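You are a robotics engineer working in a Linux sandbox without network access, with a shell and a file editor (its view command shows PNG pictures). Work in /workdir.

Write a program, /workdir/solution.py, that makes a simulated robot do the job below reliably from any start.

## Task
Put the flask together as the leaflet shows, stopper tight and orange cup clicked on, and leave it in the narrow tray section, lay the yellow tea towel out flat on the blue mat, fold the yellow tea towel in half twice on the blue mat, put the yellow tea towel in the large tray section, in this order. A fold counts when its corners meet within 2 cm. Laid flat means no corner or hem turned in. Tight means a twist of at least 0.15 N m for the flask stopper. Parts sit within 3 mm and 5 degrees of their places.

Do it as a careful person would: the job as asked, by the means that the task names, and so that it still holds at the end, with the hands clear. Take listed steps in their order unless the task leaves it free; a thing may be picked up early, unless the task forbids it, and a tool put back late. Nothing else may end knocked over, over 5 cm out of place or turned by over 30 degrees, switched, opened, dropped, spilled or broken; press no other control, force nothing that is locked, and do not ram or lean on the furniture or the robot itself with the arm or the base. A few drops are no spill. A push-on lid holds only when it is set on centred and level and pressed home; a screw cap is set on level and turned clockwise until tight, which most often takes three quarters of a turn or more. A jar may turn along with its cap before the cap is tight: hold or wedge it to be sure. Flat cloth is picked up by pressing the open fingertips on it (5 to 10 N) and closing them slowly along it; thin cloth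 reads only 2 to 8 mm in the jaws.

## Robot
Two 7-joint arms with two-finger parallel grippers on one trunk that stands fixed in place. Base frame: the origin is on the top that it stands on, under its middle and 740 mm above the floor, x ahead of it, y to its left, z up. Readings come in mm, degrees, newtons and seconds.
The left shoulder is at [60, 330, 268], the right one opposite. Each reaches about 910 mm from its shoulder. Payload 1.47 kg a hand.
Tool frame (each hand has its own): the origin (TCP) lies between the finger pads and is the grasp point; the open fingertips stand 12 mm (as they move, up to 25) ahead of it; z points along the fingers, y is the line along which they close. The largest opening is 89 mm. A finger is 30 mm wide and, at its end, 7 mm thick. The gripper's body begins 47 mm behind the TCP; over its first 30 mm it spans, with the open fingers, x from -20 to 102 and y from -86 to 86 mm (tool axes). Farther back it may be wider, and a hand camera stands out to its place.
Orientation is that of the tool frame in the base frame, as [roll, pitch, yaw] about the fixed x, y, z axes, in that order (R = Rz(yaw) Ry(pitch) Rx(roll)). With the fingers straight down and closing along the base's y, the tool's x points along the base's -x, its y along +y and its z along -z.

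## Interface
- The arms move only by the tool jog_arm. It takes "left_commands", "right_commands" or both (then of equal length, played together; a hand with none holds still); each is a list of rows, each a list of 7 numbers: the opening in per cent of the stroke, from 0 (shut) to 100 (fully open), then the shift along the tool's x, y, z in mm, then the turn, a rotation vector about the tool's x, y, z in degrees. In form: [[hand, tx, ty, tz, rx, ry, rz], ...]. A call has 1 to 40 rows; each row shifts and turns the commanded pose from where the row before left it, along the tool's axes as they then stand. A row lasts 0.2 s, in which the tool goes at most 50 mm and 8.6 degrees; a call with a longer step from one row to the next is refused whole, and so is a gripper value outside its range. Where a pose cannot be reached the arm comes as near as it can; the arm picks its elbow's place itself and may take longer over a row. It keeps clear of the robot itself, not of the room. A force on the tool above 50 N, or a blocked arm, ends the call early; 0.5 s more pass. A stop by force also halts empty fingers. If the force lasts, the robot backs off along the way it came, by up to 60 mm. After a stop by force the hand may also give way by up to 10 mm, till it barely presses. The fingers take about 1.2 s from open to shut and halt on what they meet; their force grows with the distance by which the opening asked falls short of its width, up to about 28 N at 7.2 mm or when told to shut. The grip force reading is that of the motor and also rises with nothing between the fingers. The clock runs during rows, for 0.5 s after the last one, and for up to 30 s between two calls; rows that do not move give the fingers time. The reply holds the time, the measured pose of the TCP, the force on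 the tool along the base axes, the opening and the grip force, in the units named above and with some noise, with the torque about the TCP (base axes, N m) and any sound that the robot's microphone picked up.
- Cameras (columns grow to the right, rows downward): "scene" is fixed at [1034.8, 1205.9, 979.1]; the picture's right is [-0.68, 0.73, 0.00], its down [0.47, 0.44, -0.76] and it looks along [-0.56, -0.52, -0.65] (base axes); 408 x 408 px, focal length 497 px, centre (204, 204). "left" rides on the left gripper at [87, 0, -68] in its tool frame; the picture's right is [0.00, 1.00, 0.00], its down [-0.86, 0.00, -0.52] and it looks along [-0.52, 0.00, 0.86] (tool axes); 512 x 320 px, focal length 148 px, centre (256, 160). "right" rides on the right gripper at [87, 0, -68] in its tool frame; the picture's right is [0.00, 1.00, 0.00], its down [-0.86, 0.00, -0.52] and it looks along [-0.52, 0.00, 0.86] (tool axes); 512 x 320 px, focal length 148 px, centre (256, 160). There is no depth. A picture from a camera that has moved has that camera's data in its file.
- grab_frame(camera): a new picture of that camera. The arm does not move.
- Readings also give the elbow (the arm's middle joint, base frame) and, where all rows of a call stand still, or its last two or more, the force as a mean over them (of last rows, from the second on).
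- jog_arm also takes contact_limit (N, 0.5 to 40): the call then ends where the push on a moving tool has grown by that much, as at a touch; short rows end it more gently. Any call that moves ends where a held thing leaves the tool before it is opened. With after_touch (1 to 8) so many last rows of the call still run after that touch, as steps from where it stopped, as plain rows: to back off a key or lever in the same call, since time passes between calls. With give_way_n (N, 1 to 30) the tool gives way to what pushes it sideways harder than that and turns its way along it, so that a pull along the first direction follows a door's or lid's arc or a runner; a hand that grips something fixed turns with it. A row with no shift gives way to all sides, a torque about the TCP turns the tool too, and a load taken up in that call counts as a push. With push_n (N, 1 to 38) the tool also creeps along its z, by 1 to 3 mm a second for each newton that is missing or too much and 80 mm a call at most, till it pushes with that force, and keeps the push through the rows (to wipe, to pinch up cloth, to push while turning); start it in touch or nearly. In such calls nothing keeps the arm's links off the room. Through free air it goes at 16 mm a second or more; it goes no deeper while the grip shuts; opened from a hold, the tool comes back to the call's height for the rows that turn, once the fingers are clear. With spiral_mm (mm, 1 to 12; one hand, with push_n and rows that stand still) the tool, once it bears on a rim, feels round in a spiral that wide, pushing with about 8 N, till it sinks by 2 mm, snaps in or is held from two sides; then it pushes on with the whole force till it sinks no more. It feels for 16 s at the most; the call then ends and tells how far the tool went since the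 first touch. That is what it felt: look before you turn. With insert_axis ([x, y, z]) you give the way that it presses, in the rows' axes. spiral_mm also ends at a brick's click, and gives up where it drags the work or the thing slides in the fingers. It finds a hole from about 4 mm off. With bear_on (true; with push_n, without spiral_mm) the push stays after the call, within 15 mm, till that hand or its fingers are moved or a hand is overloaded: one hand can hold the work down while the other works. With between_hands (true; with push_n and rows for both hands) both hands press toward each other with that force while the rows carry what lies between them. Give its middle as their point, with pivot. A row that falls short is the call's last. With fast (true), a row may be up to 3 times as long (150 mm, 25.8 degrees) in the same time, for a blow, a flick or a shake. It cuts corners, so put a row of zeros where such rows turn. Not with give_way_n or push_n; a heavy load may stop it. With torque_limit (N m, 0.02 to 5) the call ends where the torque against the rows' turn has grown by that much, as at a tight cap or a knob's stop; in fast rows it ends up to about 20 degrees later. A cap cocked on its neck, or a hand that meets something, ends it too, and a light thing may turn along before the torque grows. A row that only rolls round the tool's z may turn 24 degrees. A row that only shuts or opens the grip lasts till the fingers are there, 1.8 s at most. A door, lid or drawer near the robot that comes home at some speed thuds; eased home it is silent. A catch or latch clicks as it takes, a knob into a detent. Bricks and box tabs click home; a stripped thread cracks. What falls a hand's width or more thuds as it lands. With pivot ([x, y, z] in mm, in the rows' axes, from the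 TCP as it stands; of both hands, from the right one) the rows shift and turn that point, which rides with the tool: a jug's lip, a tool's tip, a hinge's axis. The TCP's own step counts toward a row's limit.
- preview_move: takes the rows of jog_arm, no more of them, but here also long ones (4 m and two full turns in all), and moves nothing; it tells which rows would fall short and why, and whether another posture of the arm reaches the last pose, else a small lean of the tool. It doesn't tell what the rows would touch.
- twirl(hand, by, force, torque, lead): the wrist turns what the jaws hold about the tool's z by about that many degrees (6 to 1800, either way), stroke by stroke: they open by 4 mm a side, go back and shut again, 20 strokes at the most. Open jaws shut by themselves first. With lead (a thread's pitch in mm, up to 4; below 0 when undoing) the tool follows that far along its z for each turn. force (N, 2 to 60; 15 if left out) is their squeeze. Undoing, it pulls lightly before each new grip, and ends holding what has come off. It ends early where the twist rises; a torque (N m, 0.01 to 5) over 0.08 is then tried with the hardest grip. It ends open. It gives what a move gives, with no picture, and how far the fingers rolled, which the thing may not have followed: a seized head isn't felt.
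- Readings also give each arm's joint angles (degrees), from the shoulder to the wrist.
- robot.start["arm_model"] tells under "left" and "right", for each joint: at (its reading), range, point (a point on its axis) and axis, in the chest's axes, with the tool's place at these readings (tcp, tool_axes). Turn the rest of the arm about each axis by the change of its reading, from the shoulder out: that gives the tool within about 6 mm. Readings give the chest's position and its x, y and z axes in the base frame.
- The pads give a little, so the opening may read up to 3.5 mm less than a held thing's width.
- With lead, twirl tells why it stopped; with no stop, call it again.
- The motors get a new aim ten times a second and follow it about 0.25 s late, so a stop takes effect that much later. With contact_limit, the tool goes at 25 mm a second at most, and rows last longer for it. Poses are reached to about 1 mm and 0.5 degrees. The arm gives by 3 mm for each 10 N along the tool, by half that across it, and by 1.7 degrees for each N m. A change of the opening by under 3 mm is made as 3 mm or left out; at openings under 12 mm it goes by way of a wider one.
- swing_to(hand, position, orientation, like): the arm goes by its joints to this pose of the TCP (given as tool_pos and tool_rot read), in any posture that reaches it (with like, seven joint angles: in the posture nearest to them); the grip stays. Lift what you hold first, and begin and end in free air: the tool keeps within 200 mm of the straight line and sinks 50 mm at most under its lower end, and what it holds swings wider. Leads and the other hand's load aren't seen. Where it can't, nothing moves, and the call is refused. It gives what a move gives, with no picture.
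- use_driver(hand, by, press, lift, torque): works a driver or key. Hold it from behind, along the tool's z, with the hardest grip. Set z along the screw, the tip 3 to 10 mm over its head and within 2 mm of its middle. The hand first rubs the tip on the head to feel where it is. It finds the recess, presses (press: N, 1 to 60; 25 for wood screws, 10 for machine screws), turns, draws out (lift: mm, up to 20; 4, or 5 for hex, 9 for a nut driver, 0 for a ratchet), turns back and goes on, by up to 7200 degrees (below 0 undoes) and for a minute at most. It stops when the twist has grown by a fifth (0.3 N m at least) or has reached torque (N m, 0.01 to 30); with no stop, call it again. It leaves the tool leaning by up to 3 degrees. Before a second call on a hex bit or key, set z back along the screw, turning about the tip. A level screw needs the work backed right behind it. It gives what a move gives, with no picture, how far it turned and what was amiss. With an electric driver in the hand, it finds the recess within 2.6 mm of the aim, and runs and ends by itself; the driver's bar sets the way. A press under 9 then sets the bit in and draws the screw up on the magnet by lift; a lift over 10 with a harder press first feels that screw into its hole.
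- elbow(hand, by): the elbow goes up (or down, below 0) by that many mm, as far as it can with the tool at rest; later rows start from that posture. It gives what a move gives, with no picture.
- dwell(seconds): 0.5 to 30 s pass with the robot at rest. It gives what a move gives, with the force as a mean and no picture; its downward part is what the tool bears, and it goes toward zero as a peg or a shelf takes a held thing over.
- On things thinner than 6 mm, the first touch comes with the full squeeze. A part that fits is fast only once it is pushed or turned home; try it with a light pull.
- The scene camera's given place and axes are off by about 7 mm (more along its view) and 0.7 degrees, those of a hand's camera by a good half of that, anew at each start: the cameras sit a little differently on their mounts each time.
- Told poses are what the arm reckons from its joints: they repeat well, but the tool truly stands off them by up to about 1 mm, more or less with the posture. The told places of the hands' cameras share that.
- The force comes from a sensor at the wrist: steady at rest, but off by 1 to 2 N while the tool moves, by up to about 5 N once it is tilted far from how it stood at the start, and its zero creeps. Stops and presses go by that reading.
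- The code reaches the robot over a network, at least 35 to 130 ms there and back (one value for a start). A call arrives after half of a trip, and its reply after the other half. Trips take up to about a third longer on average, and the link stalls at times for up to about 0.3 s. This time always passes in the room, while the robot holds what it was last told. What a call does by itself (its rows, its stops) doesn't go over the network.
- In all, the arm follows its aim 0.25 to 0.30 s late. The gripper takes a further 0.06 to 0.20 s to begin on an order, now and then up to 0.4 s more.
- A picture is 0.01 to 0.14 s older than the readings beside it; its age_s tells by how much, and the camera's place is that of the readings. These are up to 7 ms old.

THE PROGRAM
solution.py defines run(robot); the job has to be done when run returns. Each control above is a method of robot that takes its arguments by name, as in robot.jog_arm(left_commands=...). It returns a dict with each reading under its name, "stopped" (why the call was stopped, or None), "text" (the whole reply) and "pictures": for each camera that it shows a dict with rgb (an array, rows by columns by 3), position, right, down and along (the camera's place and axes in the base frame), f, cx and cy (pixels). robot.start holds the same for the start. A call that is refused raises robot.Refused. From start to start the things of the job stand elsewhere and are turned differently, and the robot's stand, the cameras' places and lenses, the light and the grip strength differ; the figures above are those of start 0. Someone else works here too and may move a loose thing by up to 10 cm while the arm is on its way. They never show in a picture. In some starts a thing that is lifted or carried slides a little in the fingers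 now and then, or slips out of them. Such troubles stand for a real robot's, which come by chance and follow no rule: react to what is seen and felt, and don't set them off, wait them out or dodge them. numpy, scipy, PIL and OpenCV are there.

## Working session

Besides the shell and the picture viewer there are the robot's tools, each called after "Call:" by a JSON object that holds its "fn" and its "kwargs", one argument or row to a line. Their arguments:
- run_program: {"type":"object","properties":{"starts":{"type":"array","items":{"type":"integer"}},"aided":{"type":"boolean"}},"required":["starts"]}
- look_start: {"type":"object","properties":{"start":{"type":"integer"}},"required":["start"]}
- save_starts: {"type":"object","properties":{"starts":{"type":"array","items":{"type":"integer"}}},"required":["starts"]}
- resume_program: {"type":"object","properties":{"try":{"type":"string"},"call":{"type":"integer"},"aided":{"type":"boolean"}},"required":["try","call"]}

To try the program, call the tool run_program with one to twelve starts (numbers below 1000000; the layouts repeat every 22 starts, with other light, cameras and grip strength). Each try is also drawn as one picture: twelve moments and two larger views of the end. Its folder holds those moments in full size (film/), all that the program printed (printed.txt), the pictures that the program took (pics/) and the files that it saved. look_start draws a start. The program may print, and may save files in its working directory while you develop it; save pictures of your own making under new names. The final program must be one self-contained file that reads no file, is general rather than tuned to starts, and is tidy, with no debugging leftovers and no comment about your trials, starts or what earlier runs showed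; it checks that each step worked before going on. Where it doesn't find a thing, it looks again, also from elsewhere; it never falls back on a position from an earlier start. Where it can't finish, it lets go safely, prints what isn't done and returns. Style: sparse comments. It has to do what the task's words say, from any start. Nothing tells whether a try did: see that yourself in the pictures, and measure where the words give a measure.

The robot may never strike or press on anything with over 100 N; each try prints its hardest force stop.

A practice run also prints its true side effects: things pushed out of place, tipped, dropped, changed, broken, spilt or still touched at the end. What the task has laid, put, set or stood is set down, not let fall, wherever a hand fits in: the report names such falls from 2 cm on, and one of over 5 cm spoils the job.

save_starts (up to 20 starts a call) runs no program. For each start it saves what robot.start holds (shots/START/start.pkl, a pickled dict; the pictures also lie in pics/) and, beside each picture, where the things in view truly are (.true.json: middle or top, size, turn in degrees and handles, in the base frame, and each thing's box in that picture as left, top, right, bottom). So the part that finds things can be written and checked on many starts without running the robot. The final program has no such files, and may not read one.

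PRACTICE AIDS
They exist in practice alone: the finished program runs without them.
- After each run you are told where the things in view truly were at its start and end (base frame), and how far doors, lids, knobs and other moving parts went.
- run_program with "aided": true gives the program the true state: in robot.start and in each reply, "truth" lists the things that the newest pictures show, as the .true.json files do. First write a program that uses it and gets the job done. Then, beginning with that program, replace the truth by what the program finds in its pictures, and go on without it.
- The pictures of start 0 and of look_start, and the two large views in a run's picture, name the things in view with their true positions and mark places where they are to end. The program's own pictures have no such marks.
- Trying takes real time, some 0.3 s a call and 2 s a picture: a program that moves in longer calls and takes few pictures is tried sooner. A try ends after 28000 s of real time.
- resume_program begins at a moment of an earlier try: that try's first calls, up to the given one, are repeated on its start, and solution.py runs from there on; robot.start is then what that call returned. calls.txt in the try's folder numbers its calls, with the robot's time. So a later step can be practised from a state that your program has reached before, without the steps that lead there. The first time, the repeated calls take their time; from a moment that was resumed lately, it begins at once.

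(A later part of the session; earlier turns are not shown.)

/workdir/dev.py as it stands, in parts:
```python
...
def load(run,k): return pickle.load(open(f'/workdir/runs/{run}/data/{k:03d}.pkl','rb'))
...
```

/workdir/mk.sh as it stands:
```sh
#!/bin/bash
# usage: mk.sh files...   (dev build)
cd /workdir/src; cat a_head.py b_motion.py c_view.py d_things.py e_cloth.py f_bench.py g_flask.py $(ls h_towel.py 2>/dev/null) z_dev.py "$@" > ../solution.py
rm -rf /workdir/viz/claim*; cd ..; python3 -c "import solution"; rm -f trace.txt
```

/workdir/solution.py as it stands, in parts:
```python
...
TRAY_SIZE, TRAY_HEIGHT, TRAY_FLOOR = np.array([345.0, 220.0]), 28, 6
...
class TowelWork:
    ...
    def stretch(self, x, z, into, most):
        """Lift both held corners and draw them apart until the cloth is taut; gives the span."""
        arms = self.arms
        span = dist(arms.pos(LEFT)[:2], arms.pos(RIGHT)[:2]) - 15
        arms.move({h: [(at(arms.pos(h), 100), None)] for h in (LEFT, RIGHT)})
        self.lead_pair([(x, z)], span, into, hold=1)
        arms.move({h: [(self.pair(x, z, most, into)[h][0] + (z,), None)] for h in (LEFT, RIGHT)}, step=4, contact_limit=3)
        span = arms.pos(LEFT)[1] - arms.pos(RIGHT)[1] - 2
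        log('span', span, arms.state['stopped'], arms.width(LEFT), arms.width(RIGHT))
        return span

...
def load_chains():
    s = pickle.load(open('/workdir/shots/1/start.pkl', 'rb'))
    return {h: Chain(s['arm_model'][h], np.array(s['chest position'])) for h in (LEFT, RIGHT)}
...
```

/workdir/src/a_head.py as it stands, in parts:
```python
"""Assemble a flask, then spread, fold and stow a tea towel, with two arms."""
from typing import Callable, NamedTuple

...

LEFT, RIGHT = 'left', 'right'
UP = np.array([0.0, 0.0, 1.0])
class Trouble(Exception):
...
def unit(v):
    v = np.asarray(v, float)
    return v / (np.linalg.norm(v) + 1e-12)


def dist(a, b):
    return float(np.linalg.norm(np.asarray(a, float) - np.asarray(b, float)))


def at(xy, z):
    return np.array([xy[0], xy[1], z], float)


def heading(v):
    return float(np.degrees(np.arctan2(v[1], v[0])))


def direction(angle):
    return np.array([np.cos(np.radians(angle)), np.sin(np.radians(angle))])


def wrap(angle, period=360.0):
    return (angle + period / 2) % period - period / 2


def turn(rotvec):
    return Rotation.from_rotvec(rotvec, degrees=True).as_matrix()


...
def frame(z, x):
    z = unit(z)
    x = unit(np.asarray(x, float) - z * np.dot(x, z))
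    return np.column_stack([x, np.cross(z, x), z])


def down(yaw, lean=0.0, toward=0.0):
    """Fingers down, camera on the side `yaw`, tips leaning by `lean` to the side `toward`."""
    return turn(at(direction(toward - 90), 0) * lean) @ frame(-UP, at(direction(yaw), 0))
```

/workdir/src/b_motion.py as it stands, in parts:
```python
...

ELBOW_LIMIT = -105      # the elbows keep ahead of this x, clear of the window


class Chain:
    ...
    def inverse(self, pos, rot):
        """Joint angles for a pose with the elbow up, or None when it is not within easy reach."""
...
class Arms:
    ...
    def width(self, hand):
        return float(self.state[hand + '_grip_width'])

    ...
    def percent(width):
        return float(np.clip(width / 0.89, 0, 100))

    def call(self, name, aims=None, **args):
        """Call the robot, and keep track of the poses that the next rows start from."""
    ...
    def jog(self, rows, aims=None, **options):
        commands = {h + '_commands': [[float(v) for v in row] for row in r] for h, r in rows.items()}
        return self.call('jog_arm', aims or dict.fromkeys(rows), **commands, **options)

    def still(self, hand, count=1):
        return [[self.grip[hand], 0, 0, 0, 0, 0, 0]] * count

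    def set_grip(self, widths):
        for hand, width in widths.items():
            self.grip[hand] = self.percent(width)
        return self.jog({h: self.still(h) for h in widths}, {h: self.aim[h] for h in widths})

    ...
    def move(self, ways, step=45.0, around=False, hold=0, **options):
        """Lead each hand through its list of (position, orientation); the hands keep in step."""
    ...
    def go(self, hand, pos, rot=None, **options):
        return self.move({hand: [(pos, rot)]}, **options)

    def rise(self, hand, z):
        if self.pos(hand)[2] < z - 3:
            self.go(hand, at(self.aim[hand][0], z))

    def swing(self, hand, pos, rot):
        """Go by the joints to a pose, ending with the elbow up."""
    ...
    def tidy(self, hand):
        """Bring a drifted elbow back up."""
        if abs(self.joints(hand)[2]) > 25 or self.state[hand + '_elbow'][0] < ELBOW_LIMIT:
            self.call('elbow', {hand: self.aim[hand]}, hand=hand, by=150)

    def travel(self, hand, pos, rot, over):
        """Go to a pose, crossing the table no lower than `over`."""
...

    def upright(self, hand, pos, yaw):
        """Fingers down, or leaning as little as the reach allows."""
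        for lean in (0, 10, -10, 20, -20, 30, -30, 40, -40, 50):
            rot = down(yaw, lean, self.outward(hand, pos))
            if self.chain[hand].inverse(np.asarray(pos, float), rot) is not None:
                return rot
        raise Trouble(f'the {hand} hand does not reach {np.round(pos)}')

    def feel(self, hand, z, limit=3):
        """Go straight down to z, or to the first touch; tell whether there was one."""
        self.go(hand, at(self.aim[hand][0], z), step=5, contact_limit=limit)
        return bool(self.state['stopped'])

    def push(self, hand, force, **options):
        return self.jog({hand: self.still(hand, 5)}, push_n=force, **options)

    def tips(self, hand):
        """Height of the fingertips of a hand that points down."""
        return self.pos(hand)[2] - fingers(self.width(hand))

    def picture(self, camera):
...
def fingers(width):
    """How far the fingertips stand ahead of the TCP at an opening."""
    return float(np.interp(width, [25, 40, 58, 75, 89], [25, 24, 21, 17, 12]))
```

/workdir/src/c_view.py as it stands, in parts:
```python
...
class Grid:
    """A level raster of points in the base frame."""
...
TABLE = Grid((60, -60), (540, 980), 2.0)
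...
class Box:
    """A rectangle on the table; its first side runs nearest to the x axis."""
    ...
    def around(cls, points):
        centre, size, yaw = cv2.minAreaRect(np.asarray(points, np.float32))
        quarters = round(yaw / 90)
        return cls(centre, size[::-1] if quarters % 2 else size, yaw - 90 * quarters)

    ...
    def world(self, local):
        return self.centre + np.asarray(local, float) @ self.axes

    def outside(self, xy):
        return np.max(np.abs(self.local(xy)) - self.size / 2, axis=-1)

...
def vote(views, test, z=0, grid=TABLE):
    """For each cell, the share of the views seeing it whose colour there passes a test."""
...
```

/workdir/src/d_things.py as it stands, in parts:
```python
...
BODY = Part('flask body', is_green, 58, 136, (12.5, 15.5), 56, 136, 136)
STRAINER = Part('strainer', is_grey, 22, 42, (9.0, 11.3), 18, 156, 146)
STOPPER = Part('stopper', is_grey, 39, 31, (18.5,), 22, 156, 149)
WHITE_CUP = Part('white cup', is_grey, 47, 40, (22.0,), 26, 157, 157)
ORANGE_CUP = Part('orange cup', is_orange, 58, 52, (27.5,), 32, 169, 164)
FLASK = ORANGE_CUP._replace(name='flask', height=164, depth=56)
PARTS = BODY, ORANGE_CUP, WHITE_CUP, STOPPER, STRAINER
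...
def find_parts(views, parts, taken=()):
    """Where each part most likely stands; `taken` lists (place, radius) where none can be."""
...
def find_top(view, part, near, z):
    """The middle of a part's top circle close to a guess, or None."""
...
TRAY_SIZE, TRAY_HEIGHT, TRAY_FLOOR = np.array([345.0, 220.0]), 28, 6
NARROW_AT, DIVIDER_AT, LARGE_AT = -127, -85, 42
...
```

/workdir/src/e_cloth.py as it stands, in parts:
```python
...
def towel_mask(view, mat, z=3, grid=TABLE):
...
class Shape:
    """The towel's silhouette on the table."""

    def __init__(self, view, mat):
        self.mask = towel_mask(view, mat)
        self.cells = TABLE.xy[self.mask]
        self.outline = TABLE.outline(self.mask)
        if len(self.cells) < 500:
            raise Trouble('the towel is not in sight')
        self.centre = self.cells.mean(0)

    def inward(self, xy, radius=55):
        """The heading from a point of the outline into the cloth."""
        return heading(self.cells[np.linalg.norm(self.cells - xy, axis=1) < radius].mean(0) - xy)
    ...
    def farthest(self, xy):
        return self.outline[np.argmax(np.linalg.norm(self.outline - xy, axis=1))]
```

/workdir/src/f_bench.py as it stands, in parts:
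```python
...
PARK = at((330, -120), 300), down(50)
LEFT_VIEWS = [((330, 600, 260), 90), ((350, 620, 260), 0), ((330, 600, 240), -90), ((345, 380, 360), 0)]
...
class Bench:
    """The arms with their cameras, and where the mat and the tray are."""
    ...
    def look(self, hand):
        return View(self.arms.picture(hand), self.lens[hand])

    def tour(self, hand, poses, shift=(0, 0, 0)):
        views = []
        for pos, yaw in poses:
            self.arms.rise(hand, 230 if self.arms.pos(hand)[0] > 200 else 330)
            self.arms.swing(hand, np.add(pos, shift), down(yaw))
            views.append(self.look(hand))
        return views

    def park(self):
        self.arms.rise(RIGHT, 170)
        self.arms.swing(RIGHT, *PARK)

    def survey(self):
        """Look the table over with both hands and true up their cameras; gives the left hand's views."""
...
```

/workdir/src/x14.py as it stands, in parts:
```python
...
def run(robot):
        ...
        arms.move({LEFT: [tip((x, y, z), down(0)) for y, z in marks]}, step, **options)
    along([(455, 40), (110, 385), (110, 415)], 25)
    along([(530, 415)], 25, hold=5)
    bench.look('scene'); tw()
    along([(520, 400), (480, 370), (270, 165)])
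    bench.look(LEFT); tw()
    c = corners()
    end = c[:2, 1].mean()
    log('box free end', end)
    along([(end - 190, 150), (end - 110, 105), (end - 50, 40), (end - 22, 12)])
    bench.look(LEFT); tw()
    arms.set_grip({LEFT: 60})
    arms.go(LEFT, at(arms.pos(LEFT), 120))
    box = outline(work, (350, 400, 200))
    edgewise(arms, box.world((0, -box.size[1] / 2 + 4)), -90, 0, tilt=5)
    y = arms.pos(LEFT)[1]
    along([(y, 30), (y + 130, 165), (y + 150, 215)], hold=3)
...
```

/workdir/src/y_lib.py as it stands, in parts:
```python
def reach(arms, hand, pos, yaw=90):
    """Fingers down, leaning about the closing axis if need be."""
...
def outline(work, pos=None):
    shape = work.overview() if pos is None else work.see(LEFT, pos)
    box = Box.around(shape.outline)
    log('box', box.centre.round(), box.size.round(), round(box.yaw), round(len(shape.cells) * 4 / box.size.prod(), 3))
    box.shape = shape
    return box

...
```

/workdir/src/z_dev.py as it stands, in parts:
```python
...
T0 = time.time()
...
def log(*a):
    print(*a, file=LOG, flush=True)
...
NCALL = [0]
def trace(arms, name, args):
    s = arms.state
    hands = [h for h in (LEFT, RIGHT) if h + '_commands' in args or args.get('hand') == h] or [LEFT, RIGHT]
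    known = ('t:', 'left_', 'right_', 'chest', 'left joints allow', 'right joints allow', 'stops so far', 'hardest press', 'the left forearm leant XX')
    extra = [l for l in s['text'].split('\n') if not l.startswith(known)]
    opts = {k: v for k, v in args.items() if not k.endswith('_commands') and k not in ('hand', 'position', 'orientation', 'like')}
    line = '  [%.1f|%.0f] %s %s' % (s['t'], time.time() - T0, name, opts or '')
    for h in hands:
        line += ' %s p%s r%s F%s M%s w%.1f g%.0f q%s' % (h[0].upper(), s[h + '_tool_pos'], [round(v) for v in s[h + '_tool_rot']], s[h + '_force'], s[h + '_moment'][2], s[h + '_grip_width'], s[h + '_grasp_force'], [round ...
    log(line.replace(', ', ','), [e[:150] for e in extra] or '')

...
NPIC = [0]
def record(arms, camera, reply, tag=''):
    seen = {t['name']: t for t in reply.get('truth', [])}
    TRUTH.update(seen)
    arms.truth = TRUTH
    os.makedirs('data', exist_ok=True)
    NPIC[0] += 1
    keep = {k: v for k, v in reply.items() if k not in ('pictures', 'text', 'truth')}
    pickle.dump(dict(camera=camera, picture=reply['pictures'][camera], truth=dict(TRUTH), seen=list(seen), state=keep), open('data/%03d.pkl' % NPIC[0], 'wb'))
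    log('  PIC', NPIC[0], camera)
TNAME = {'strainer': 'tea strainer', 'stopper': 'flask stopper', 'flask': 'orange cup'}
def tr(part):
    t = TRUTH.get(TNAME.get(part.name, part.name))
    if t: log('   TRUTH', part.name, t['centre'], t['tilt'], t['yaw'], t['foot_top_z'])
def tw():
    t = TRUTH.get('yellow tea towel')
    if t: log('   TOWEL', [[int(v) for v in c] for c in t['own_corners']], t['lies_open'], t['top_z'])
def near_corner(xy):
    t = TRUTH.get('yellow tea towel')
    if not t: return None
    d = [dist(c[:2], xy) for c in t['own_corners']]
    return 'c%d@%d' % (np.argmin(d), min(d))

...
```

View /workdir/viz/m.png

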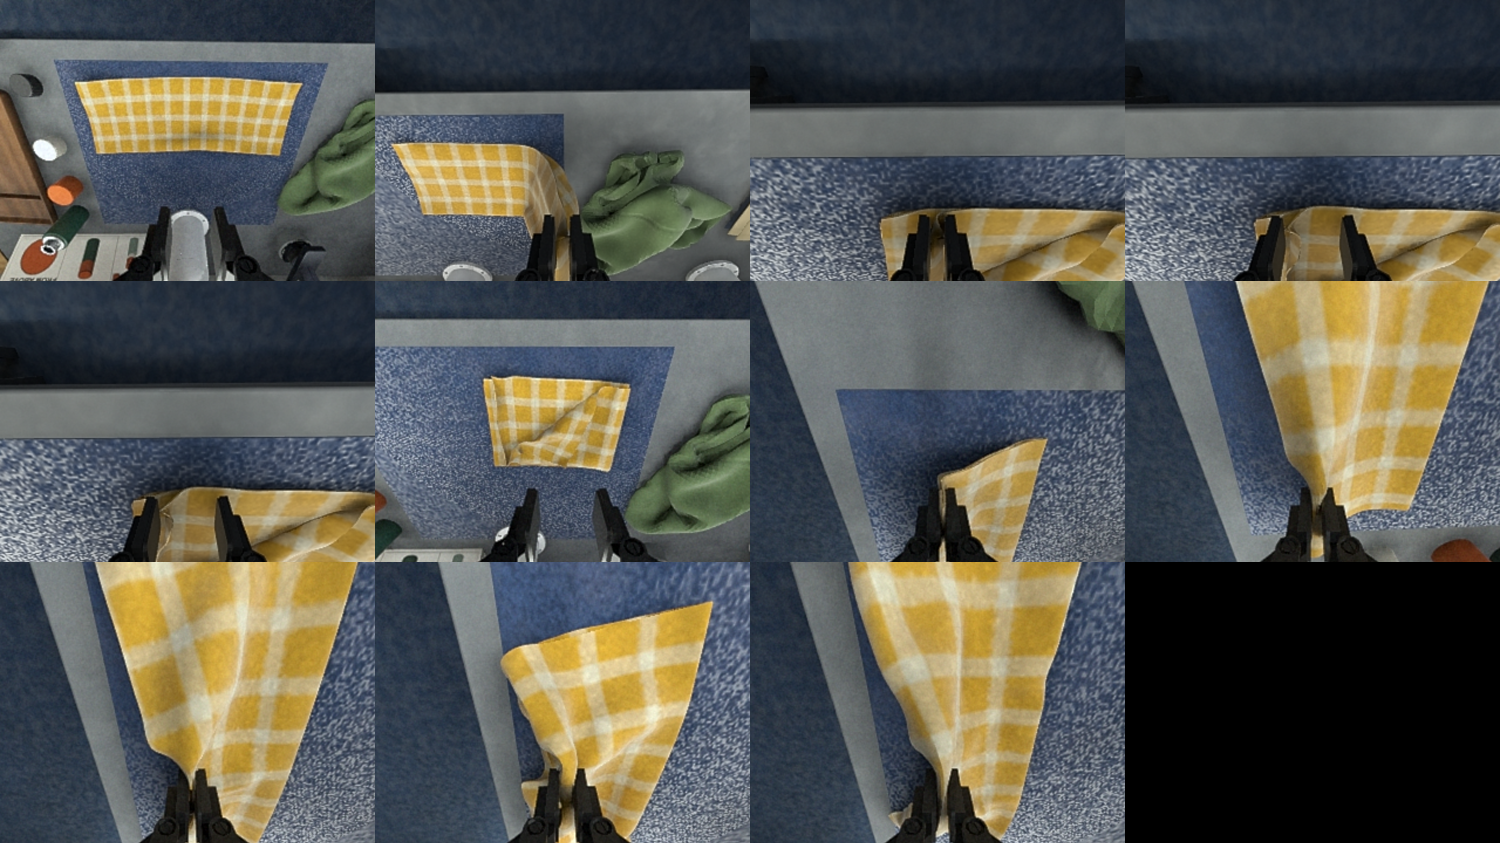

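```bash
cd /workdir; mkdir -p old; cp src/*.py old/; rm src/x*.py src/y_*.py src/base0.py
python3 - <<'E'
import re
p='/workdir/src/b_motion.py'; s=open(p).read()
old=s[s.index("    def upright(self"):s.index("    def feel(self")]
new='''    def reach(self, hand, tips, yaw, twists=(0,)):
        """A pose with the shut fingertips at a point, closing level, leaning as little as the reach allows."""
        for lean, twist in sorted(product(LEANS, twists), key=lambda c: 2 * abs(c[0]) + abs(c[1])):
            pose = tips_at(tips, down(yaw + twist, lean, yaw + twist))
            if self.chain[hand].inverse(*pose) is not None:
                return pose
        raise Trouble(f'the {hand} hand does not reach {np.round(tips)}')

    def shift(self, hands, *steps, **options):
        """Move hands by steps from where they truly are, which after a push is not where they were sent."""
        self.move({h: [(self.pos(h) + s, None) for s in np.cumsum(steps, axis=0)] for h in hands}, **options)
        self.aim.update({h: (self.pos(h), self.rot(h)) for h in hands})

'''
s=s.replace(old,new)
s=s.replace('''    def feel(self, hand, z, limit=3):
        """Go straight down to z, or to the first touch; tell whether there was one."""
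        self.go(hand, at(self.aim[hand][0], z), step=5, contact_limit=limit)''','''    def feel(self, hand, z, limit=3, step=5):
        """Go straight down to z, or to the first touch; tell whether there was one."""
        self.go(hand, at(self.aim[hand][0], z), step=step, contact_limit=limit)''')
s=s.replace('''        return self.pos(hand)[2] - fingers(self.width(hand))
''','''        return self.pos(hand) + self.rot(hand)[:, 2] * fingers(self.width(hand))
''').replace('''        """Height of the fingertips of a hand that points down."""\n''','')
s=s.replace("ELBOW_LIMIT = -105      # the elbows keep ahead of this x, clear of the window\n","ELBOW_LIMIT = -105      # the elbows keep ahead of this x, clear of the window\nLEANS = range(-40, 41, 8)\n")
s+='''

def tips_at(point, rot):
    return np.asarray(point, float) - rot[:, 2] * fingers(0), rot
'''
open(p,'w').write(s)
p='/workdir/src/a_head.py'; s=open(p).read()
s=s.replace("from typing import","from itertools import product\nfrom typing import").replace("LEFT, RIGHT = 'left', 'right'","BOTH = LEFT, RIGHT = 'left', 'right'")
open(p,'w').write(s)
E
cat > src/g_flask.py <<'E'


# ---------------------------------------------------------------- the flask

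HOLD_HEADING, HOLD_HEIGHT = 100.0, 65.0
WORK_YAW = HOLD_HEADING - 180
CLEAR = 235         # TCP height at which an empty hand passes over the flask


class FlaskWork:
    """The left hand builds the flask on a free spot while the right hand holds its body."""

    def __init__(self, bench, views):
        self.bench, self.arms = bench, bench.arms
        self.places = find_parts(views, PARTS)
        self.loose = list(PARTS)
        self.spot = self.neck = None
        self.foot = 0.0
        self.in_hand = np.zeros(3)
        self.towel = TABLE.xy[towel_mask(views[-1], bench.mat)]

    def free_spot(self):
        things = np.vstack([self.towel[::7], *self.places.values()])
        low = self.bench.mat.corner((0, -1))[1]

        def room(xy):
            hand = xy - np.outer(np.arange(0, 200, 20), direction(HOLD_HEADING))
            return min(np.linalg.norm(things[:, None] - hand, axis=2).min(), 120) - 0.2 * dist(xy, (435, low + 140))

        return max((np.array([x, y]) for x in (420, 435, 470) for y in np.arange(low + 90, 300, 15)), key=room)

    def inspect(self, part, near, top):
        """Two pictures half a turn apart give a top's middle in line with the tool; None if it is not there."""
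        arms, found = self.arms, []
        outward = arms.outward(LEFT, near)
        now = wrap(heading(arms.rot(LEFT)[:, 0]) - arms.outward(LEFT, arms.pos(LEFT)))
        if arms.width(LEFT) < 60:
            arms.set_grip({LEFT: 89})
        for side in (90, -90) if now > 0 else (-90, 90):
            arms.travel(LEFT, at(near, top + 90), down(outward + side), over=CLEAR)
            found.append(find_top(self.bench.look(LEFT), part, near, top))
            if found[-1] is None:
                return None
        tr(part)
        return np.mean(found, axis=0) if dist(*found) < 12 else None

    def locate(self, part):
        for attempt in range(4):
            if part in self.places:
                xy = self.inspect(part, self.places[part], part.height)
                if xy is not None:
                    self.places[part] = xy
                    return xy
            views = self.bench.tour(LEFT, LEFT_VIEWS, shift=(25 * attempt, -30 * attempt, 0))
            self.places = find_parts(views, self.loose, [] if self.neck is None else [(self.neck, 45)])
            for other in self.loose: tr(other)
        raise Trouble(f'the {part.name} was not found')

    def grasp_yaw(self, part, xy, opening):
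        """The turn of the hand that leaves its fingers most room."""
        def room(yaw):
            tips = np.array([xy + direction(yaw + 90) * side * (opening / 2 + out) + direction(yaw) * along
                             for side in (-1, 1) for out in (0, 12) for along in (-15, 0, 15)])
            gaps = [np.linalg.norm(tips - place, axis=1).min() - other.width / 2
                    for other, place in self.places.items() if other is not part]
            return min(14, self.bench.tray.outside(tips).min(), *gaps) - 0.02 * abs(yaw)
        return 0 if part is BODY else max(range(-70, 101, 10), key=room)

    def holds(self, part):
        return abs(self.arms.width(LEFT) - part.width + 1) < 4

    def grasp(self, part, top, yaw, opening):
        arms = self.arms
        arms.swing(LEFT, at(top, top[2] + 40), down(yaw))
        arms.set_grip({LEFT: opening})
        if not arms.feel(LEFT, top[2] - part.depth + fingers(part.width), 4):
            arms.set_grip({LEFT: 0})
            if self.holds(part):
                self.in_hand = arms.rot(LEFT).T @ (top - arms.pos(LEFT)) * (1, 0, 1)
                return True
            arms.set_grip({LEFT: opening})
        log('grasp failed', part.name)
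        arms.rise(LEFT, top[2] + 90)
        return False

    def pick(self, part):
        for _ in range(4):
            xy = self.locate(part)
            opening = min(part.width + 24, 89)
            if self.grasp(part, at(xy, part.height), self.grasp_yaw(part, xy, opening), opening):
                return
        raise Trouble(f'the {part.name} could not be gripped')

    def carry(self, part, top, yaw):
        """Bring the held part's top to a place, over the other things; tell whether it is still held."""
        arms, rot = self.arms, down(yaw)
        goal = top - rot @ self.in_hand
        over = max(goal[2], 85 + part.height + self.in_hand[2])
        arms.rise(LEFT, over)
        if self.holds(part):
            arms.swing(LEFT, at(goal, over), rot)
        if self.holds(part) and over > goal[2]:
            arms.go(LEFT, goal, step=25, hold=1)
        if not self.holds(part): log('slipped', part.name, arms.pos(LEFT))
        return self.holds(part)

    def top_held(self):
        return self.arms.pos(LEFT)[2] - self.in_hand[2]

    def let_go(self, part):
        self.arms.set_grip({LEFT: min(part.width + 20, 89)})
        self.arms.shift([LEFT], UP * (45 - self.in_hand[2]), step=25)

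    def stand(self, part, xy, floor, yaw):
        """Carry the held part to a place and stand it there."""
        if not self.carry(part, at(xy, floor + part.height + 40), yaw):
            return False
        self.arms.feel(LEFT, floor + part.height + self.in_hand[2] - 6, 4)
        log('stand', part.name, self.top_held() - part.height - floor)
        held = self.holds(part)
        self.let_go(part)
        return held

    def hold_pose(self, back, z):
        along = at(direction(HOLD_HEADING), 0)
        return at(self.spot, z) - along * back, frame(along, UP)

    def set_up(self):
        """Stand the body on a free spot and take it in the right hand."""
        arms = self.arms
        self.spot = self.free_spot()
        self.foot = 1.0 if self.bench.mat.outside(self.spot) < 25 else 0.0
        for _ in range(4):
            self.pick(BODY)
            if self.stand(BODY, self.spot, self.foot, WORK_YAW):
                self.places[BODY] = self.spot
                if dist(self.locate(BODY), self.spot) < 20:
                    break
        else:
            raise Trouble('the flask body could not be stood on a free spot')
        self.spot = self.places.pop(BODY)
        self.loose.remove(BODY)
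        arms.swing(RIGHT, *self.hold_pose(200, 210))
        arms.go(RIGHT, *self.hold_pose(75, HOLD_HEIGHT), step=30)
        arms.go(RIGHT, *self.hold_pose(6, HOLD_HEIGHT), step=5, contact_limit=5)
        arms.set_grip({RIGHT: 0})
        if abs(arms.width(RIGHT) - BODY.width) > 5:
            raise Trouble('the right hand missed the flask')
        self.neck = self.inspect(BODY, self.spot, self.foot + BODY.height)
        if self.neck is None:
            raise Trouble('the neck of the flask was not found')

    def set_on(self, part, stack):
        """Fetch a part and lower it onto the flask, whose top is at `stack`."""
        arms = self.arms
        for _ in range(4):
            self.pick(part)
            if self.carry(part, at(self.neck, self.foot + stack + part.height + 14), WORK_YAW):
                break
        else:
            raise Trouble(f'the {part.name} keeps slipping away')
        goal = self.foot + part.set_on
        arms.feel(LEFT, goal + self.in_hand[2] - (0 if part is STRAINER else 4), 8, step=3)
        log('set on', part.name, self.top_held() - goal)
        for _ in range(2):
            if self.top_held() > goal + 5:
                arms.push(LEFT, 9, spiral_mm=4)
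                log('set on spiral', part.name, self.top_held() - goal)

    def press(self, part, force):
        """Press on the flask's top with the shut fingertips; tell whether the part is home."""
        arms = self.arms
        arms.go(LEFT, at(self.neck, self.foot + part.set_on + 45), down(WORK_YAW))
        arms.set_grip({LEFT: 0})
        arms.feel(LEFT, self.foot + part.home + 18, 2)
        if force:
            arms.push(LEFT, force)
        top = arms.tips(LEFT)[2] - self.foot
        log('press', part.name, top, top - part.home)
        arms.shift([LEFT], UP * 35)
        return abs(top - part.home) < 2.5

    def screw(self):
        """Turn the held stopper until it is tight."""
        arms = self.arms
        arms.push(LEFT, 8)
        for _ in range(3):
            arms.call('twirl', {LEFT: None}, hand=LEFT, by=1000, force=28, torque=0.3, lead=3)
            log('twirl', arms.state['stopped'])
            if 'torque asked for' in arms.state['text']:
                return
        raise Trouble('the stopper does not come tight')

    def fit(self, part, stack):
        self.set_on(part, stack)
        if part is STOPPER:
            self.screw()
        if part is ORANGE_CUP:
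            self.arms.push(LEFT, 14)
        self.let_go(part)
        if not self.press(part, 26 if part is ORANGE_CUP else 0):
            raise Trouble(f'the {part.name} does not sit in its place')
        self.loose.remove(part)
        self.places.pop(part, None)

    def stow(self):
        arms, bench = self.arms, self.bench
        bench.find_tray()
        arms.set_grip({LEFT: 82})
        arms.rise(LEFT, CLEAR + 30)
        arms.swing(LEFT, at(self.neck, CLEAR + 30), down(WORK_YAW))
        if not self.grasp(FLASK, at(self.neck, self.foot + FLASK.height), WORK_YAW, 82):
            raise Trouble('the flask could not be gripped')
        arms.set_grip({RIGHT: 89})
        arms.move({RIGHT: [self.hold_pose(75, HOLD_HEIGHT), self.hold_pose(200, 210)]}, step=30)
        arms.swing(RIGHT, *PARK)
        place = bench.tray.world((NARROW_AT, 0))
        if not self.stand(FLASK, place, TRAY_FLOOR, 0) or self.inspect(FLASK, place, TRAY_FLOOR + FLASK.height) is None:
            raise Trouble('the flask does not stand in the narrow section')
        for part in PARTS: tr(part)

    def run(self):
        self.set_up()
        stack = BODY.height
        for part in STRAINER, STOPPER, WHITE_CUP, ORANGE_CUP:
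            self.fit(part, stack)
            stack = part.home
        self.stow()
E
python3 - <<'E'
p='/workdir/src/f_bench.py'; s=open(p).read()
s=s.replace("self.arms.rise(hand, 230 if self.arms.pos(hand)[0] > 200 else 330)","self.arms.rise(hand, 240 if self.arms.pos(hand)[0] > 200 else 330)")
s+='''
    def find_tray(self):
        """Look again at the tray, which may have been moved."""
        for attempt in range(3):
            try:
                self.tray = find_tray(self.tour(LEFT, LEFT_VIEWS[:2], shift=(-20 * attempt, 60, 30 * attempt)))
                return
            except Trouble:
                continue
        raise Trouble('the tray is not in sight')
'''
open(p,'w').write(s)
p='/workdir/src/e_cloth.py'; s=open(p).read()
s=s.replace('''    def __init__(self, view, mat):
        self.mask = towel_mask(view, mat)''','''    def __init__(self, view, mat, z=3):
        self.mask = towel_mask(view, mat, z)''')
s=s.replace('''        self.centre = self.cells.mean(0)
''','''        self.centre = self.cells.mean(0)
        self.area = len(self.cells) * TABLE.cell ** 2
        self.box = Box.around(self.outline)
''')
s+='''
    def extreme(self, toward):
        return self.outline[np.argmax(self.outline @ np.asarray(toward, float))]

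    def corner(self, signs):
        """The cloth's corner that belongs to a corner of its box."""
        return self.extreme(np.asarray(signs) @ self.box.axes)

    def gap(self, signs):
        """How much cloth is missing at a corner of the box."""
        return float((self.box.corner(signs) - self.corner(signs)) @ unit(np.asarray(signs) @ self.box.axes))
'''
open(p,'w').write(s)
E
cat > src/h_towel.py <<'E'


# ---------------------------------------------------------------- the towel

TOWEL = np.array([292.0, 434.0])
FRINGE = 3.0        # silhouettes come out this much too large on each side
SIDE = {LEFT: 1, RIGHT: -1}
TWISTS = range(-90, 91, 15)
BITE = 44.0         # how far in from the hem several layers are taken
APART = 122.0       # the least distance between two hands that work side by side


class Grasp(NamedTuple):
    pose: tuple
    opening: float
    sweep: np.ndarray = np.zeros(3)     # how far the hand goes while it shuts


class TowelWork:
    """Spreads, folds and stows the towel."""

    def __init__(self, bench):
        self.bench, self.arms, self.mat = bench, bench.arms, bench.mat
        self.middle = self.mat.centre[1] + 8
        self.far = self.mat.corner((1, 0))[0]

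    def see(self, pos, z=3):
        """The towel's silhouette from a place, or failing that from higher up."""
        for higher in (0, 80, 160):
            self.arms.travel(LEFT, np.add(pos, (0, 0, higher), dtype=float), down(0), over=130)
            try:
                shape = Shape(self.bench.look(LEFT), self.mat, z)
                tw()
                log('box', shape.box.centre.round(), shape.box.size.round(), round(shape.box.yaw), round(shape.area / TOWEL.prod(), 3), [round(shape.gap(s)) for s in product((-1, 1), repeat=2)])
                return shape
            except Trouble:
                continue
        raise Trouble('the towel is not in sight')

    def overview(self):
        return self.see((345, self.middle, 330))

    def holds(self, *hands):
        return all(0.5 < self.arms.width(h) < 28 for h in hands)

    def pinch(self, grasps, force=7, rows=3):
        """Press the open fingertips on the cloth and shut them along it."""
        arms = self.arms
        for hand, grasp in grasps.items():
            arms.grip[hand] = arms.percent(grasp.opening)
        arms.move({h: [(g.pose[0] + UP * 20, g.pose[1])] for h, g in grasps.items()}, hold=3)
        arms.move({h: [g.pose] for h, g in grasps.items()}, step=5, contact_limit=4)
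        arms.jog({h: arms.still(h, 5) for h in grasps}, push_n=force)
        shutting = {}
        for hand, grasp in grasps.items():
            x, y, _ = grasp.pose[1].T @ grasp.sweep / rows
            shutting[hand] = [[g, x, y, 0, 0, 0, 0] for g in np.linspace(arms.grip[hand], 7, rows + 1)[1:]] + [[0] * 7]
            arms.grip[hand] = 0.0
        arms.jog(shutting, push_n=force)
        arms.shift(grasps, UP * 25, step=15, hold=2)
        log('pinch', [(h, arms.tips(h).round(), arms.width(h), near_corner(arms.tips(h)[:2])) for h in grasps])

    def take(self, spots):
        """Pinch up the top layer; spots gives each hand a (point, way to go deeper in, yaw)."""
        for extra in (0, 8, 16):
            grasps = {h: Grasp(self.arms.reach(h, at(xy + extra * inward, 6), yaw, TWISTS), 44 + extra)
                      for h, (xy, inward, yaw) in spots.items() if not (extra and self.holds(h))}
            for hand, grasp in grasps.items():
                self.arms.travel(hand, grasp.pose[0] + UP * 70, grasp.pose[1], over=130)
            self.pinch(grasps)
            if self.holds(*spots):
                return True
        self.release(spots)
        return False

    def take_corners(self, shape, corners):
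        """Take one corner, or two with the fingers closing across the line between them."""
        spots = {}
        for hand, corner in corners.items():
            inward = shape.inward(corner)
            line = heading(corners[LEFT] - corners[RIGHT]) if len(corners) > 1 else inward
            outward = self.arms.outward(hand, corner)
            yaw = line if len(corners) > 1 else outward + wrap(line - outward, 180)
            spots[hand] = corner + 28 * direction(inward), direction(inward), yaw
        return self.take(spots)

    def release(self, hands, away=(0, 0), opening=40):
        self.arms.set_grip(dict.fromkeys(hands, opening))
        self.arms.shift(hands, at(away, 12), UP * 85, step=30)
        if RIGHT in hands:
            self.bench.park()

    def lead(self, marks, span, middle=None, step=30, **options):
        """Lead both hands, a span apart across the table, through marks of (x, height)."""
        middle = self.middle if middle is None else middle
        self.arms.move({h: [self.arms.reach(h, (x, middle + side * span / 2, z), 90) for x, z in marks]
                        for h, side in SIDE.items()}, step, **options)
        for hand in BOTH:
            self.arms.tidy(hand)

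    def span(self):
        return dist(self.arms.tips(LEFT)[:2], self.arms.tips(RIGHT)[:2])

    def stretch(self, x, most, middle=None):
        """Lift both held corners and draw them apart until the cloth is taut; gives the span."""
        arms = self.arms
        span = min(self.span(), most) - 15
        arms.shift(BOTH, UP * 70)
        self.lead([(x, 300)], span, middle, hold=1)
        arms.move({h: [(arms.aim[h][0] + (0, side * (most - span) / 2, 0), None)] for h, side in SIDE.items()},
                  step=3.5, contact_limit=2)
        log('span', span, self.span(), arms.state['stopped'] is not None, arms.width(LEFT), arms.width(RIGHT))
        return self.span() - 4

    def lay(self, way):
        """Hang the towel from its held hem and lay it down, going away from the robot (1) or toward it (-1)."""
        span = self.stretch(self.far - 67 - 90 * (way > 0), 415)
        if way > 0:
            marks = [(-325, 300), (-320, 245), (-200, 170), (-60, 70), (0, 25), (25, 14)]
        else:
            marks = [(73, 300), (73, 200), (-17, 130), (-167, 50), (-247, 20), (-287, 14)]
        self.lead([(self.far + marks[0][0], marks[0][1])], span, hold=3)
        self.lead([(self.far + x, z) for x, z in marks[1:]], span, step=25)
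        self.release(BOTH, (10 * way, 0))

    def string_out(self):
        """Hang the towel from the left hand and draw it out across the mat; gives the way it went."""
        arms = self.arms
        start, end = np.array([self.far, self.middle - 280]), np.array([self.far - 245, self.middle + 215])
        yaw = heading(start - end)
        arms.shift([LEFT], UP * 80)
        arms.swing(LEFT, *arms.reach(LEFT, (self.far - 65, np.clip(arms.pos(LEFT)[1], 200, 450), 470), yaw))
        marks = [(0, 470), (0.25, 405), (0.7, 145), (0.9, 40), (1, 16)]
        arms.move({LEFT: [arms.reach(LEFT, at(start + (end - start) * s, z), yaw) for s, z in marks]}, 35)
        self.release([LEFT])
        return unit(end - start)

    def take_diagonal(self, shape):
        """The end that trails behind a dragged cloth is a corner, and opposite a dragged corner."""
        tail = shape.farthest(shape.centre)
        for _ in range(5):
            if not self.take_corners(shape, {LEFT: tail}):
                shape = self.overview()
                tail = shape.farthest(tail)
                continue
            way = self.string_out()
            shape = self.overview()
            head = shape.extreme(way)
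            tail = shape.farthest(head)
            log('length', dist(head, tail), near_corner(head), near_corner(tail))
            if dist(head, tail) > 465 and tail[0] < self.far + 25:
                return self.take_corners(shape, {LEFT: head, RIGHT: tail})
        return False

    def take_long_hem(self):
        """Lay down the held diagonal, so that the other corners trail, and take both ends of a long hem."""
        span = self.stretch(self.far, 505, self.middle + 20)
        marks = [(13, 250), (-47, 210), (-187, 65), (-242, 16)]
        self.lead([(self.far + x, z) for x, z in marks], span, self.middle + 20)
        self.release(BOTH)
        shape = self.overview()
        left, right = shape.extreme((-0.5, 1)), shape.extreme((-0.5, -1))
        flaps = [c for c in shape.corners() if self.far - 140 < c[0] < self.far + 35]
        hems = [(left, c) for c in flaps] + [(c, right) for c in flaps]
        hems = [hem for hem in hems if 370 < dist(*hem) < 465 and hem[1][1] < 290]
        log('flaps', [(c, round(dist(c, left)), round(dist(c, right)), near_corner(c)) for c in flaps])
        if not hems:
            return False
        return self.take_corners(shape, dict(zip(BOTH, min(hems, key=lambda hem: abs(dist(*hem) - TOWEL[1])))))

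    def is_flat(self, shape):
        corners = list(product((-1, 1), repeat=2))
        return (shape.area > 0.97 * TOWEL.prod() and np.abs(shape.box.size - TOWEL - 2 * FRINGE).max() < 12
                and max(shape.gap(c) for c in corners) < 12 and abs(shape.box.yaw) < 8
                and max(self.mat.outside(shape.corner(c)) for c in corners) < 0)

    def spread(self):
        """Lay the towel out flat; the hem that trails comes out smooth, so the two long hems take turns."""
        way = 1
        for _ in range(14):
            shape = self.overview()
            if self.is_flat(shape):
                log('FLAT')
                return shape
            if shape.area > 0.7 * TOWEL.prod() and shape.box.size[1] > 370 and abs(shape.box.yaw) < 25:
                way = -way
                held = self.take_corners(shape, {h: shape.corner((way, side)) for h, side in SIDE.items()})
            else:
                way = 1
                held = self.take_diagonal(shape) and self.take_long_hem()
            if held:
                log('LAY', way)
                self.lay(way)
        raise Trouble('the towel could not be laid out flat')

    def fold_lengthwise(self, shape):
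        """Lift the towel by its middle line, so that the halves hang together, and lay it down."""
        box = shape.box
        spots = {h: (box.world((0, side * (box.size[1] / 2 - 22))), -side * box.axes[1], 90 + box.yaw)
                 for h, side in SIDE.items()}
        if not self.take(spots):
            return False
        span = self.span()
        self.lead([(box.centre[0], 145)], span, box.centre[1], step=25)
        marks = [(11, 145), (-4, 115), (-59, 60), (-119, 20), (-162, 8)]
        self.lead([(self.far + x, z) for x, z in marks], span + 4, step=20)
        self.release(BOTH, (-15, 0), opening=30)
        return True

    def hem_grasp(self, hem, outward, rot, bite=BITE):
        """One finger stands on the cloth while the other sweeps all its layers up against it."""
        opening = bite + 14
        return Grasp(tips_at(at(hem + outward * (opening / 2 - bite), 8), rot), opening,
                     at(-outward * (opening - 6) / 2, 0))

    def left_behind(self, hand, hem, outward):
        """Whether a layer still lies where a hem was taken up."""
        patch = Grid(hem - outward * 8 - 9, hem - outward * 8 + 9, 2.0)
        share = vote([self.bench.look(hand)], is_cream, 3, patch).mean()
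        log('left behind', hand, round(share, 2))
        tw()
        return share > 0.3

    def abreast(self, hand, tips, lean):
        """The pose of one of two hands side by side, with their cameras on the outside."""
        if hand == RIGHT:
            return tips_at(tips, down(0, lean, 90))
        splay = np.clip((dist(tips[:2], self.arms.chain[LEFT].base) - 255) / 4, 0, 7)
        yaw = max(180, self.arms.outward(LEFT, tips) + 193)
        return tips_at(tips, turn((0, -splay, 0)) @ down(yaw, lean, 90))

    def lead_abreast(self, x, marks, step=25, **options):
        """Lead the hands side by side through marks of (y, height, lean)."""
        self.arms.move({h: [self.abreast(h, np.array([x - side * APART / 2, y, z]), lean * (1 - 0.2 * side))
                            for y, z, lean in marks] for h, side in SIDE.items()}, step, **options)
        log('abreast', [(self.arms.tips(h).round(), self.arms.width(h)) for h in BOTH])

    def free_end(self):
        """The middle of the strip's end that lies on the mat, seen by the hands that hold its other end."""
        corners = [Shape(self.bench.look(h), self.mat, 8).extreme((-0.6 * side, 1)) for h, side in SIDE.items()]
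        log('free end', corners)
        tw()
        return np.mean(corners, axis=0) - (0, FRINGE)

    def fold_across(self, shape):
        """Take the strip's right end in both hands and lay it on its left end."""
        arms = self.arms
        end = shape.box.corner((0, -1))
        shape = self.see((end[0] - 20, end[1] + 20, 210), 6)
        near, far = shape.corner((-1, -1)), shape.corner((1, -1))
        along = unit(far - near)
        outward = np.array([along[1], -along[0]])
        hems = {h: (near + far) / 2 - side * along * APART / 2 - outward * FRINGE for h, side in SIDE.items()}
        grasps = {h: self.hem_grasp(hem, outward, self.abreast(h, hem, 5)[1]) for h, hem in hems.items()}
        arms.travel(LEFT, grasps[LEFT].pose[0] + UP * 50, grasps[LEFT].pose[1], over=110)
        pos, rot = grasps[RIGHT].pose
        arms.swing(RIGHT, pos + (30, -130, 90), rot)
        arms.move({RIGHT: [(pos + (8, -60, 60), None), (pos + UP * 50, None)]})
        self.pinch(grasps, 8, rows=6)
        arms.shift(BOTH, (0, 15, 15), step=15, hold=1)
        self.left_behind(RIGHT, hems[RIGHT], outward)
        x, low = (near[0] + far[0]) / 2, self.mat.corner((0, -1))[1]
        self.lead_abreast(x, [(low + 60, 120, 0), (low, 272, 0), (low, 200, 0)], hold=1)
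        x, y = self.free_end()
        self.lead_abreast(x, [(y - 190, 160, 0), (y - 125, 110, 0)], hold=1)
        x, y = self.free_end()
        self.lead_abreast(x, [(y - 70, 55, 6), (y - BITE + 3, 16, 12)], step=20, hold=1)
        arms.set_grip(dict.fromkeys(BOTH, 36))
        self.lead_abreast(x, [(y - 25, 20, 14), (y + 18, 20, 18)], step=10)
        arms.shift(BOTH, (0, 10, 30), (0, -20, 60), step=25)
        arms.shift([RIGHT], (20, -150, 50))
        self.bench.park()

    def stow(self, shape):
        """Draw the folded towel by its open end over the tray's rim, so that it never hangs."""
        arms, bench = self.arms, self.bench
        bench.find_tray()
        tray, end = bench.tray, shape.box.corner((0, 1))
        shape = self.see((end[0] - 20, end[1] - 10, 210), 10)
        outward = shape.box.axes[1]
        hem = (shape.corner((-1, 1)) + shape.corner((1, 1))) / 2 - outward * FRINGE
        grasp = self.hem_grasp(hem, outward, down(shape.box.yaw, -7, heading(outward)), BITE + 6)
        arms.travel(LEFT, grasp.pose[0] + UP * 50, grasp.pose[1], over=110)
        self.pinch({LEFT: grasp}, 8, rows=6)
        self.left_behind(LEFT, hem, outward)
        way = tray.axes[1] * np.sign(tray.axes[1][1])
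        rot = down(heading(way) - 90)

        def mark(along, z):
            return tips_at(at(tray.world((LARGE_AT, 0)) + way * along, z), rot)

        first = tips_at(at(arms.tips(LEFT)[:2] + outward * 40, 22), rot)
        arms.move({LEFT: [first, mark(-300, 22), mark(-190, 22)]}, 20)
        bench.look('scene'); tw()
        arms.move({LEFT: [mark(-150, 64), mark(-80, 64)]}, 15)
        bench.look('scene'); tw()
        arms.move({LEFT: [mark(-30, 44), mark(40, 32), mark(74, 22)]}, 15)
        bench.look('scene'); tw()
        arms.set_grip({LEFT: 36})
        arms.move({LEFT: [mark(72, 70), mark(0, 150)]})
        self.see(at(tray.world((LARGE_AT, 0)) - (20, 0), 260), 15)

    def run(self):
        log('STAGE spread')
        shape = self.spread()
        log('STAGE fold1')
        self.fold_lengthwise(shape)
        shape = self.overview()
        log('STAGE fold2')
        self.fold_across(shape)
        shape = self.see((360, self.middle - 110, 240), 10)
        log('STAGE stow')
        self.stow(shape)
E
cat > src/r_main.py <<'E'


def run(robot):
    bench = Bench(robot)
    try:
        FlaskWork(bench, bench.survey()).run()
    except (Trouble, robot.Refused) as why:
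        print('Flask:', why)
        return
    try:
        TowelWork(bench).run()
    except (Trouble, robot.Refused) as why:
        print('Towel:', why)
E
python3 - <<'E'
p='/workdir/src/z_dev.py'; s=open(p).read()
s=s.replace("    if t: log('   TOWEL', [[int(v) for v in c] for c in t['own_corners']], t['lies_open'], t['top_z'])",
"""    if t:
        c = np.array(t['own_corners'])
        log('   TOWEL', [[int(v) for v in k] for k in c], t['lies_open'], t['top_z'], 'd', [round(dist(c[i, :2], c[j, :2])) for i in range(4) for j in range(i)])""")
s=s.replace("    s = arms.state\n    hands","    s = arms.state\n    NCALL[0] += 1\n    hands").replace("line = '  [%.1f|%.0f] %s %s' % (s['t'], time.time() - T0,","line = '  [%d|%.1f|%.0f] %s %s' % (NCALL[0], s['t'], time.time() - T0,").replace("    NPIC[0] += 1\n","    NPIC[0] += 1\n    NCALL[0] += 1\n").replace("log('  PIC', NPIC[0], camera)","log('  PIC', NPIC[0], camera, 'call', NCALL[0])")
open(p,'w').write(s)
E
./mk.sh r_main.py; head -5 runs/030_start2/calls.txt
```

```text
1 1.0 s jog_arm
2 2.7 s swing_to
3 2.7 s grab_frame
4 5.3 s swing_to
5 5.4 s grab_frame
```

```bash
cd /workdir; cat > mock.py <<'E'
import pickle, sys, numpy as np, os
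import solution as S
from solution import *
S.log = lambda *a: print(*a) if a and str(a[0]).startswith(('STAGE', 'reach')) else None
class Mock:
    class Refused(Exception): pass
    def __init__(self):
        self.start = pickle.load(open('/workdir/shots/1/start.pkl', 'rb'))
        self.s = {k: v for k, v in self.start.items() if k != 'pictures'}
        self.s['stopped'] = None; self.s['text'] = 'torque asked for'
        self.chain = S.load_chains()
        self.p = {h: np.array(self.s[h + '_tool_pos'], float) for h in BOTH}
        self.r = {h: Rotation.from_euler('xyz', self.s[h + '_tool_rot'], degrees=True).as_matrix() for h in BOTH}
        self.closed = 3; self.t = 0; self.n = 0
    def update(self, h, tag):
        q = self.chain[h].inverse(self.p[h], self.r[h])
        if q is None: self.bad.append((h, self.p[h].round()))
        else: self.s[h + '_joint angles'] = list(q)
        self.s[h + '_tool_pos'] = list(self.p[h]); self.s[h + '_tool_rot'] = list(Rotation.from_matrix(self.r[h]).as_euler('xyz', degrees=True))
    def done(self):
        import traceback
        if self.bad: print('  unreachable', len(self.bad), self.bad[0], self.bad[-1], [f.name for f in traceback.extract_stack()[2:-5]][-3:])
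        self.n += 1
        return dict(self.s)
    def jog_arm(self, left_commands=None, right_commands=None, **o):
        self.bad = []
        assert not (left_commands and right_commands) or len(left_commands) == len(right_commands)
        for h, rows in ((LEFT, left_commands), (RIGHT, right_commands)):
            assert rows is None or 0 < len(rows) <= 40
            for row in rows or []:
                assert np.linalg.norm(row[1:4]) <= 50 and np.linalg.norm(row[4:]) <= 8.6 and 0 <= row[0] <= 100, row
                self.p[h] = self.p[h] + self.r[h] @ row[1:4]; self.r[h] = self.r[h] @ turn(row[4:])
                self.s[h + '_grip_width'] = max(row[0] * 0.89, self.closed)
                self.update(h, 'jog')
        return self.done()
    def swing_to(self, hand, position, orientation, like):
        self.bad = []
        self.p[hand] = np.array(position); self.r[hand] = Rotation.from_euler('xyz', orientation, degrees=True).as_matrix()
        self.update(hand, 'swing'); return self.done()
    def twirl(self, **k): self.bad = []; return self.done()
    elbow = twirl
POLY = [None]
def fake_mask(view, mat, z=3, grid=TABLE):
    m = np.zeros(TABLE.xy.shape[:2], np.uint8)
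    cv2.fillPoly(m, [((np.array(POLY[0]) - TABLE.low) / 2)[:, ::-1].astype(np.int32)], 1)
    return m > 0
S.towel_mask = fake_mask
S.vote = lambda *a: np.zeros(3)
def rect(x0, x1, y0, y1): return [(x0, y0), (x1, y0), (x1, y1), (x0, y1)]
def main():
  for my in (327, 277):
    print('mat', my); d = my - 327
    robot = Mock(); bench = Bench(robot)
    bench.mat = Box((267, my), (405, 515), 0); bench.tray = Box((280, 820 + d), TRAY_SIZE, 2)
    bench.look = lambda h: None; bench.find_tray = lambda: None
    bench.park()
    if 'f' in sys.argv[1]:
        POLY[0] = rect(200, 330, 270, 540)
        P = dict(zip(PARTS, np.array([(84, 646), (169, 645), (248, 626), (356, 645), (500, 694.)])))
        S.find_parts = lambda *a: dict(P); S.find_top = lambda v, p, near, z: near
        work = FlaskWork(bench, [None])
        grasp = work.grasp
        def g(part, *a): robot.closed = part.width - 1; return grasp(part, *a)
        work.grasp = g
        press = work.press
        def pr(part, f): robot.closed = 0; press(part, f); return True
        work.press = pr
        work.run(); print('calls', robot.n)
    if 't' in sys.argv[1]:
        robot.closed = 3
        work = TowelWork(bench)
        def poly(p): POLY[0] = np.array(p) + (0, d)
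        poly([(230, 300), (320, 270), (335, 511), (200, 400)]); shape = work.overview()
        poly([(205, 570), (300, 240), (440, 130), (420, 300)]); print(work.take_diagonal(shape))
        poly([(225, 610), (225, 100), (450, 230), (350, 350), (450, 460)]); print(work.take_long_hem())
        work.lay(1)
        for way, p in ((-1, rect(220, 515, 115, 552)), (1, rect(155, 452, 115, 552))):
            poly(p); shape = work.overview()
            work.take_corners(shape, {h: shape.corner((way, side)) for h, side in SIDE.items()}); work.lay(way)
        print(work.is_flat(shape)); work.fold_lengthwise(shape)
        poly(rect(288, 441, 112, 550)); shape = work.overview()
        work.free_end = lambda: np.array([364, 305. + d])
        work.fold_across(shape)
        poly(rect(288, 441, 85, 308)); work.stow(work.overview()); print('calls', robot.n)
if __name__ == '__main__': main()
E
time python3 mock.py ft 2>&1 | tail -40; rm -f trace.txt
```

```text
mat 327
calls 115
True
True
True
Traceback (most recent call last):
  File "/workdir/mock.py", line 85, in <module>
    if __name__ == '__main__': main()
                               ~~~~^^
  File "/workdir/mock.py", line 83, in main
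    work.fold_across(shape)
    ~~~~~~~~~~~~~~~~^^^^^^^
  File "/workdir/solution.py", line 1229, in fold_across
    grasps = {h: self.hem_grasp(hem, outward, self.abreast(h, hem, 5)[1]) for h, hem in hems.items()}
                                              ~~~~~~~~~~~~^^^^^^^^^^^
  File "/workdir/solution.py", line 1205, in abreast
    return tips_at(tips, turn((0, -splay, 0)) @ down(yaw, lean, 90))
  File "/workdir/solution.py", line 293, in tips_at
    return np.asarray(point, float) - rot[:, 2] * fingers(0), rot
           ~~~~~~~~~~~~~~~~~~~~~~~~~^~~~~~~~~~~~~~~~~~~~~~~~
ValueError: operands could not be broadcast together with shapes (2,) (3,) 
real	0m1.998s
user	0m2.042s
sys	0m0.069s
```

```bash
cd /workdir; sed -i 's/self.abreast(h, hem, 5)\[1\]/self.abreast(h, at(hem, 8), 5)[1]/' src/h_towel.py; ./mk.sh r_main.py; time python3 mock.py ft 2>&1 | tail -40; rm -f trace.txt; wc -l solution.py
```

```text
mat 327
calls 115
True
True
True
calls 253
mat 277
calls 115
  unreachable 2 ('left', array([289., 370., 149.])) ('left', array([278., 392., 127.])) ['take_diagonal', 'string_out']
True
True
True
calls 253
1380 solution.py
real	0m3.701s
user	0m3.830s
sys	0m0.049s
```

```bash
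cd /workdir; sed -i 's/marks = \[(0, 470), (0.25, 405), (0.7, 145), (0.9, 40), (1, 16)\]/marks = [(0, 470), (0.25, 405), (0.7, 145), (0.8, 90), (0.9, 40), (1, 16)]/' src/h_towel.py; ./mk.sh r_main.py; python3 mock.py t 2>&1 | grep -v True; rm -f trace.txt
```

```text
mat 327
calls 139
mat 277
  unreachable 2 ('left', array([291., 366., 152.])) ('left', array([282., 383., 133.])) ['take_diagonal', 'string_out']
calls 139
```

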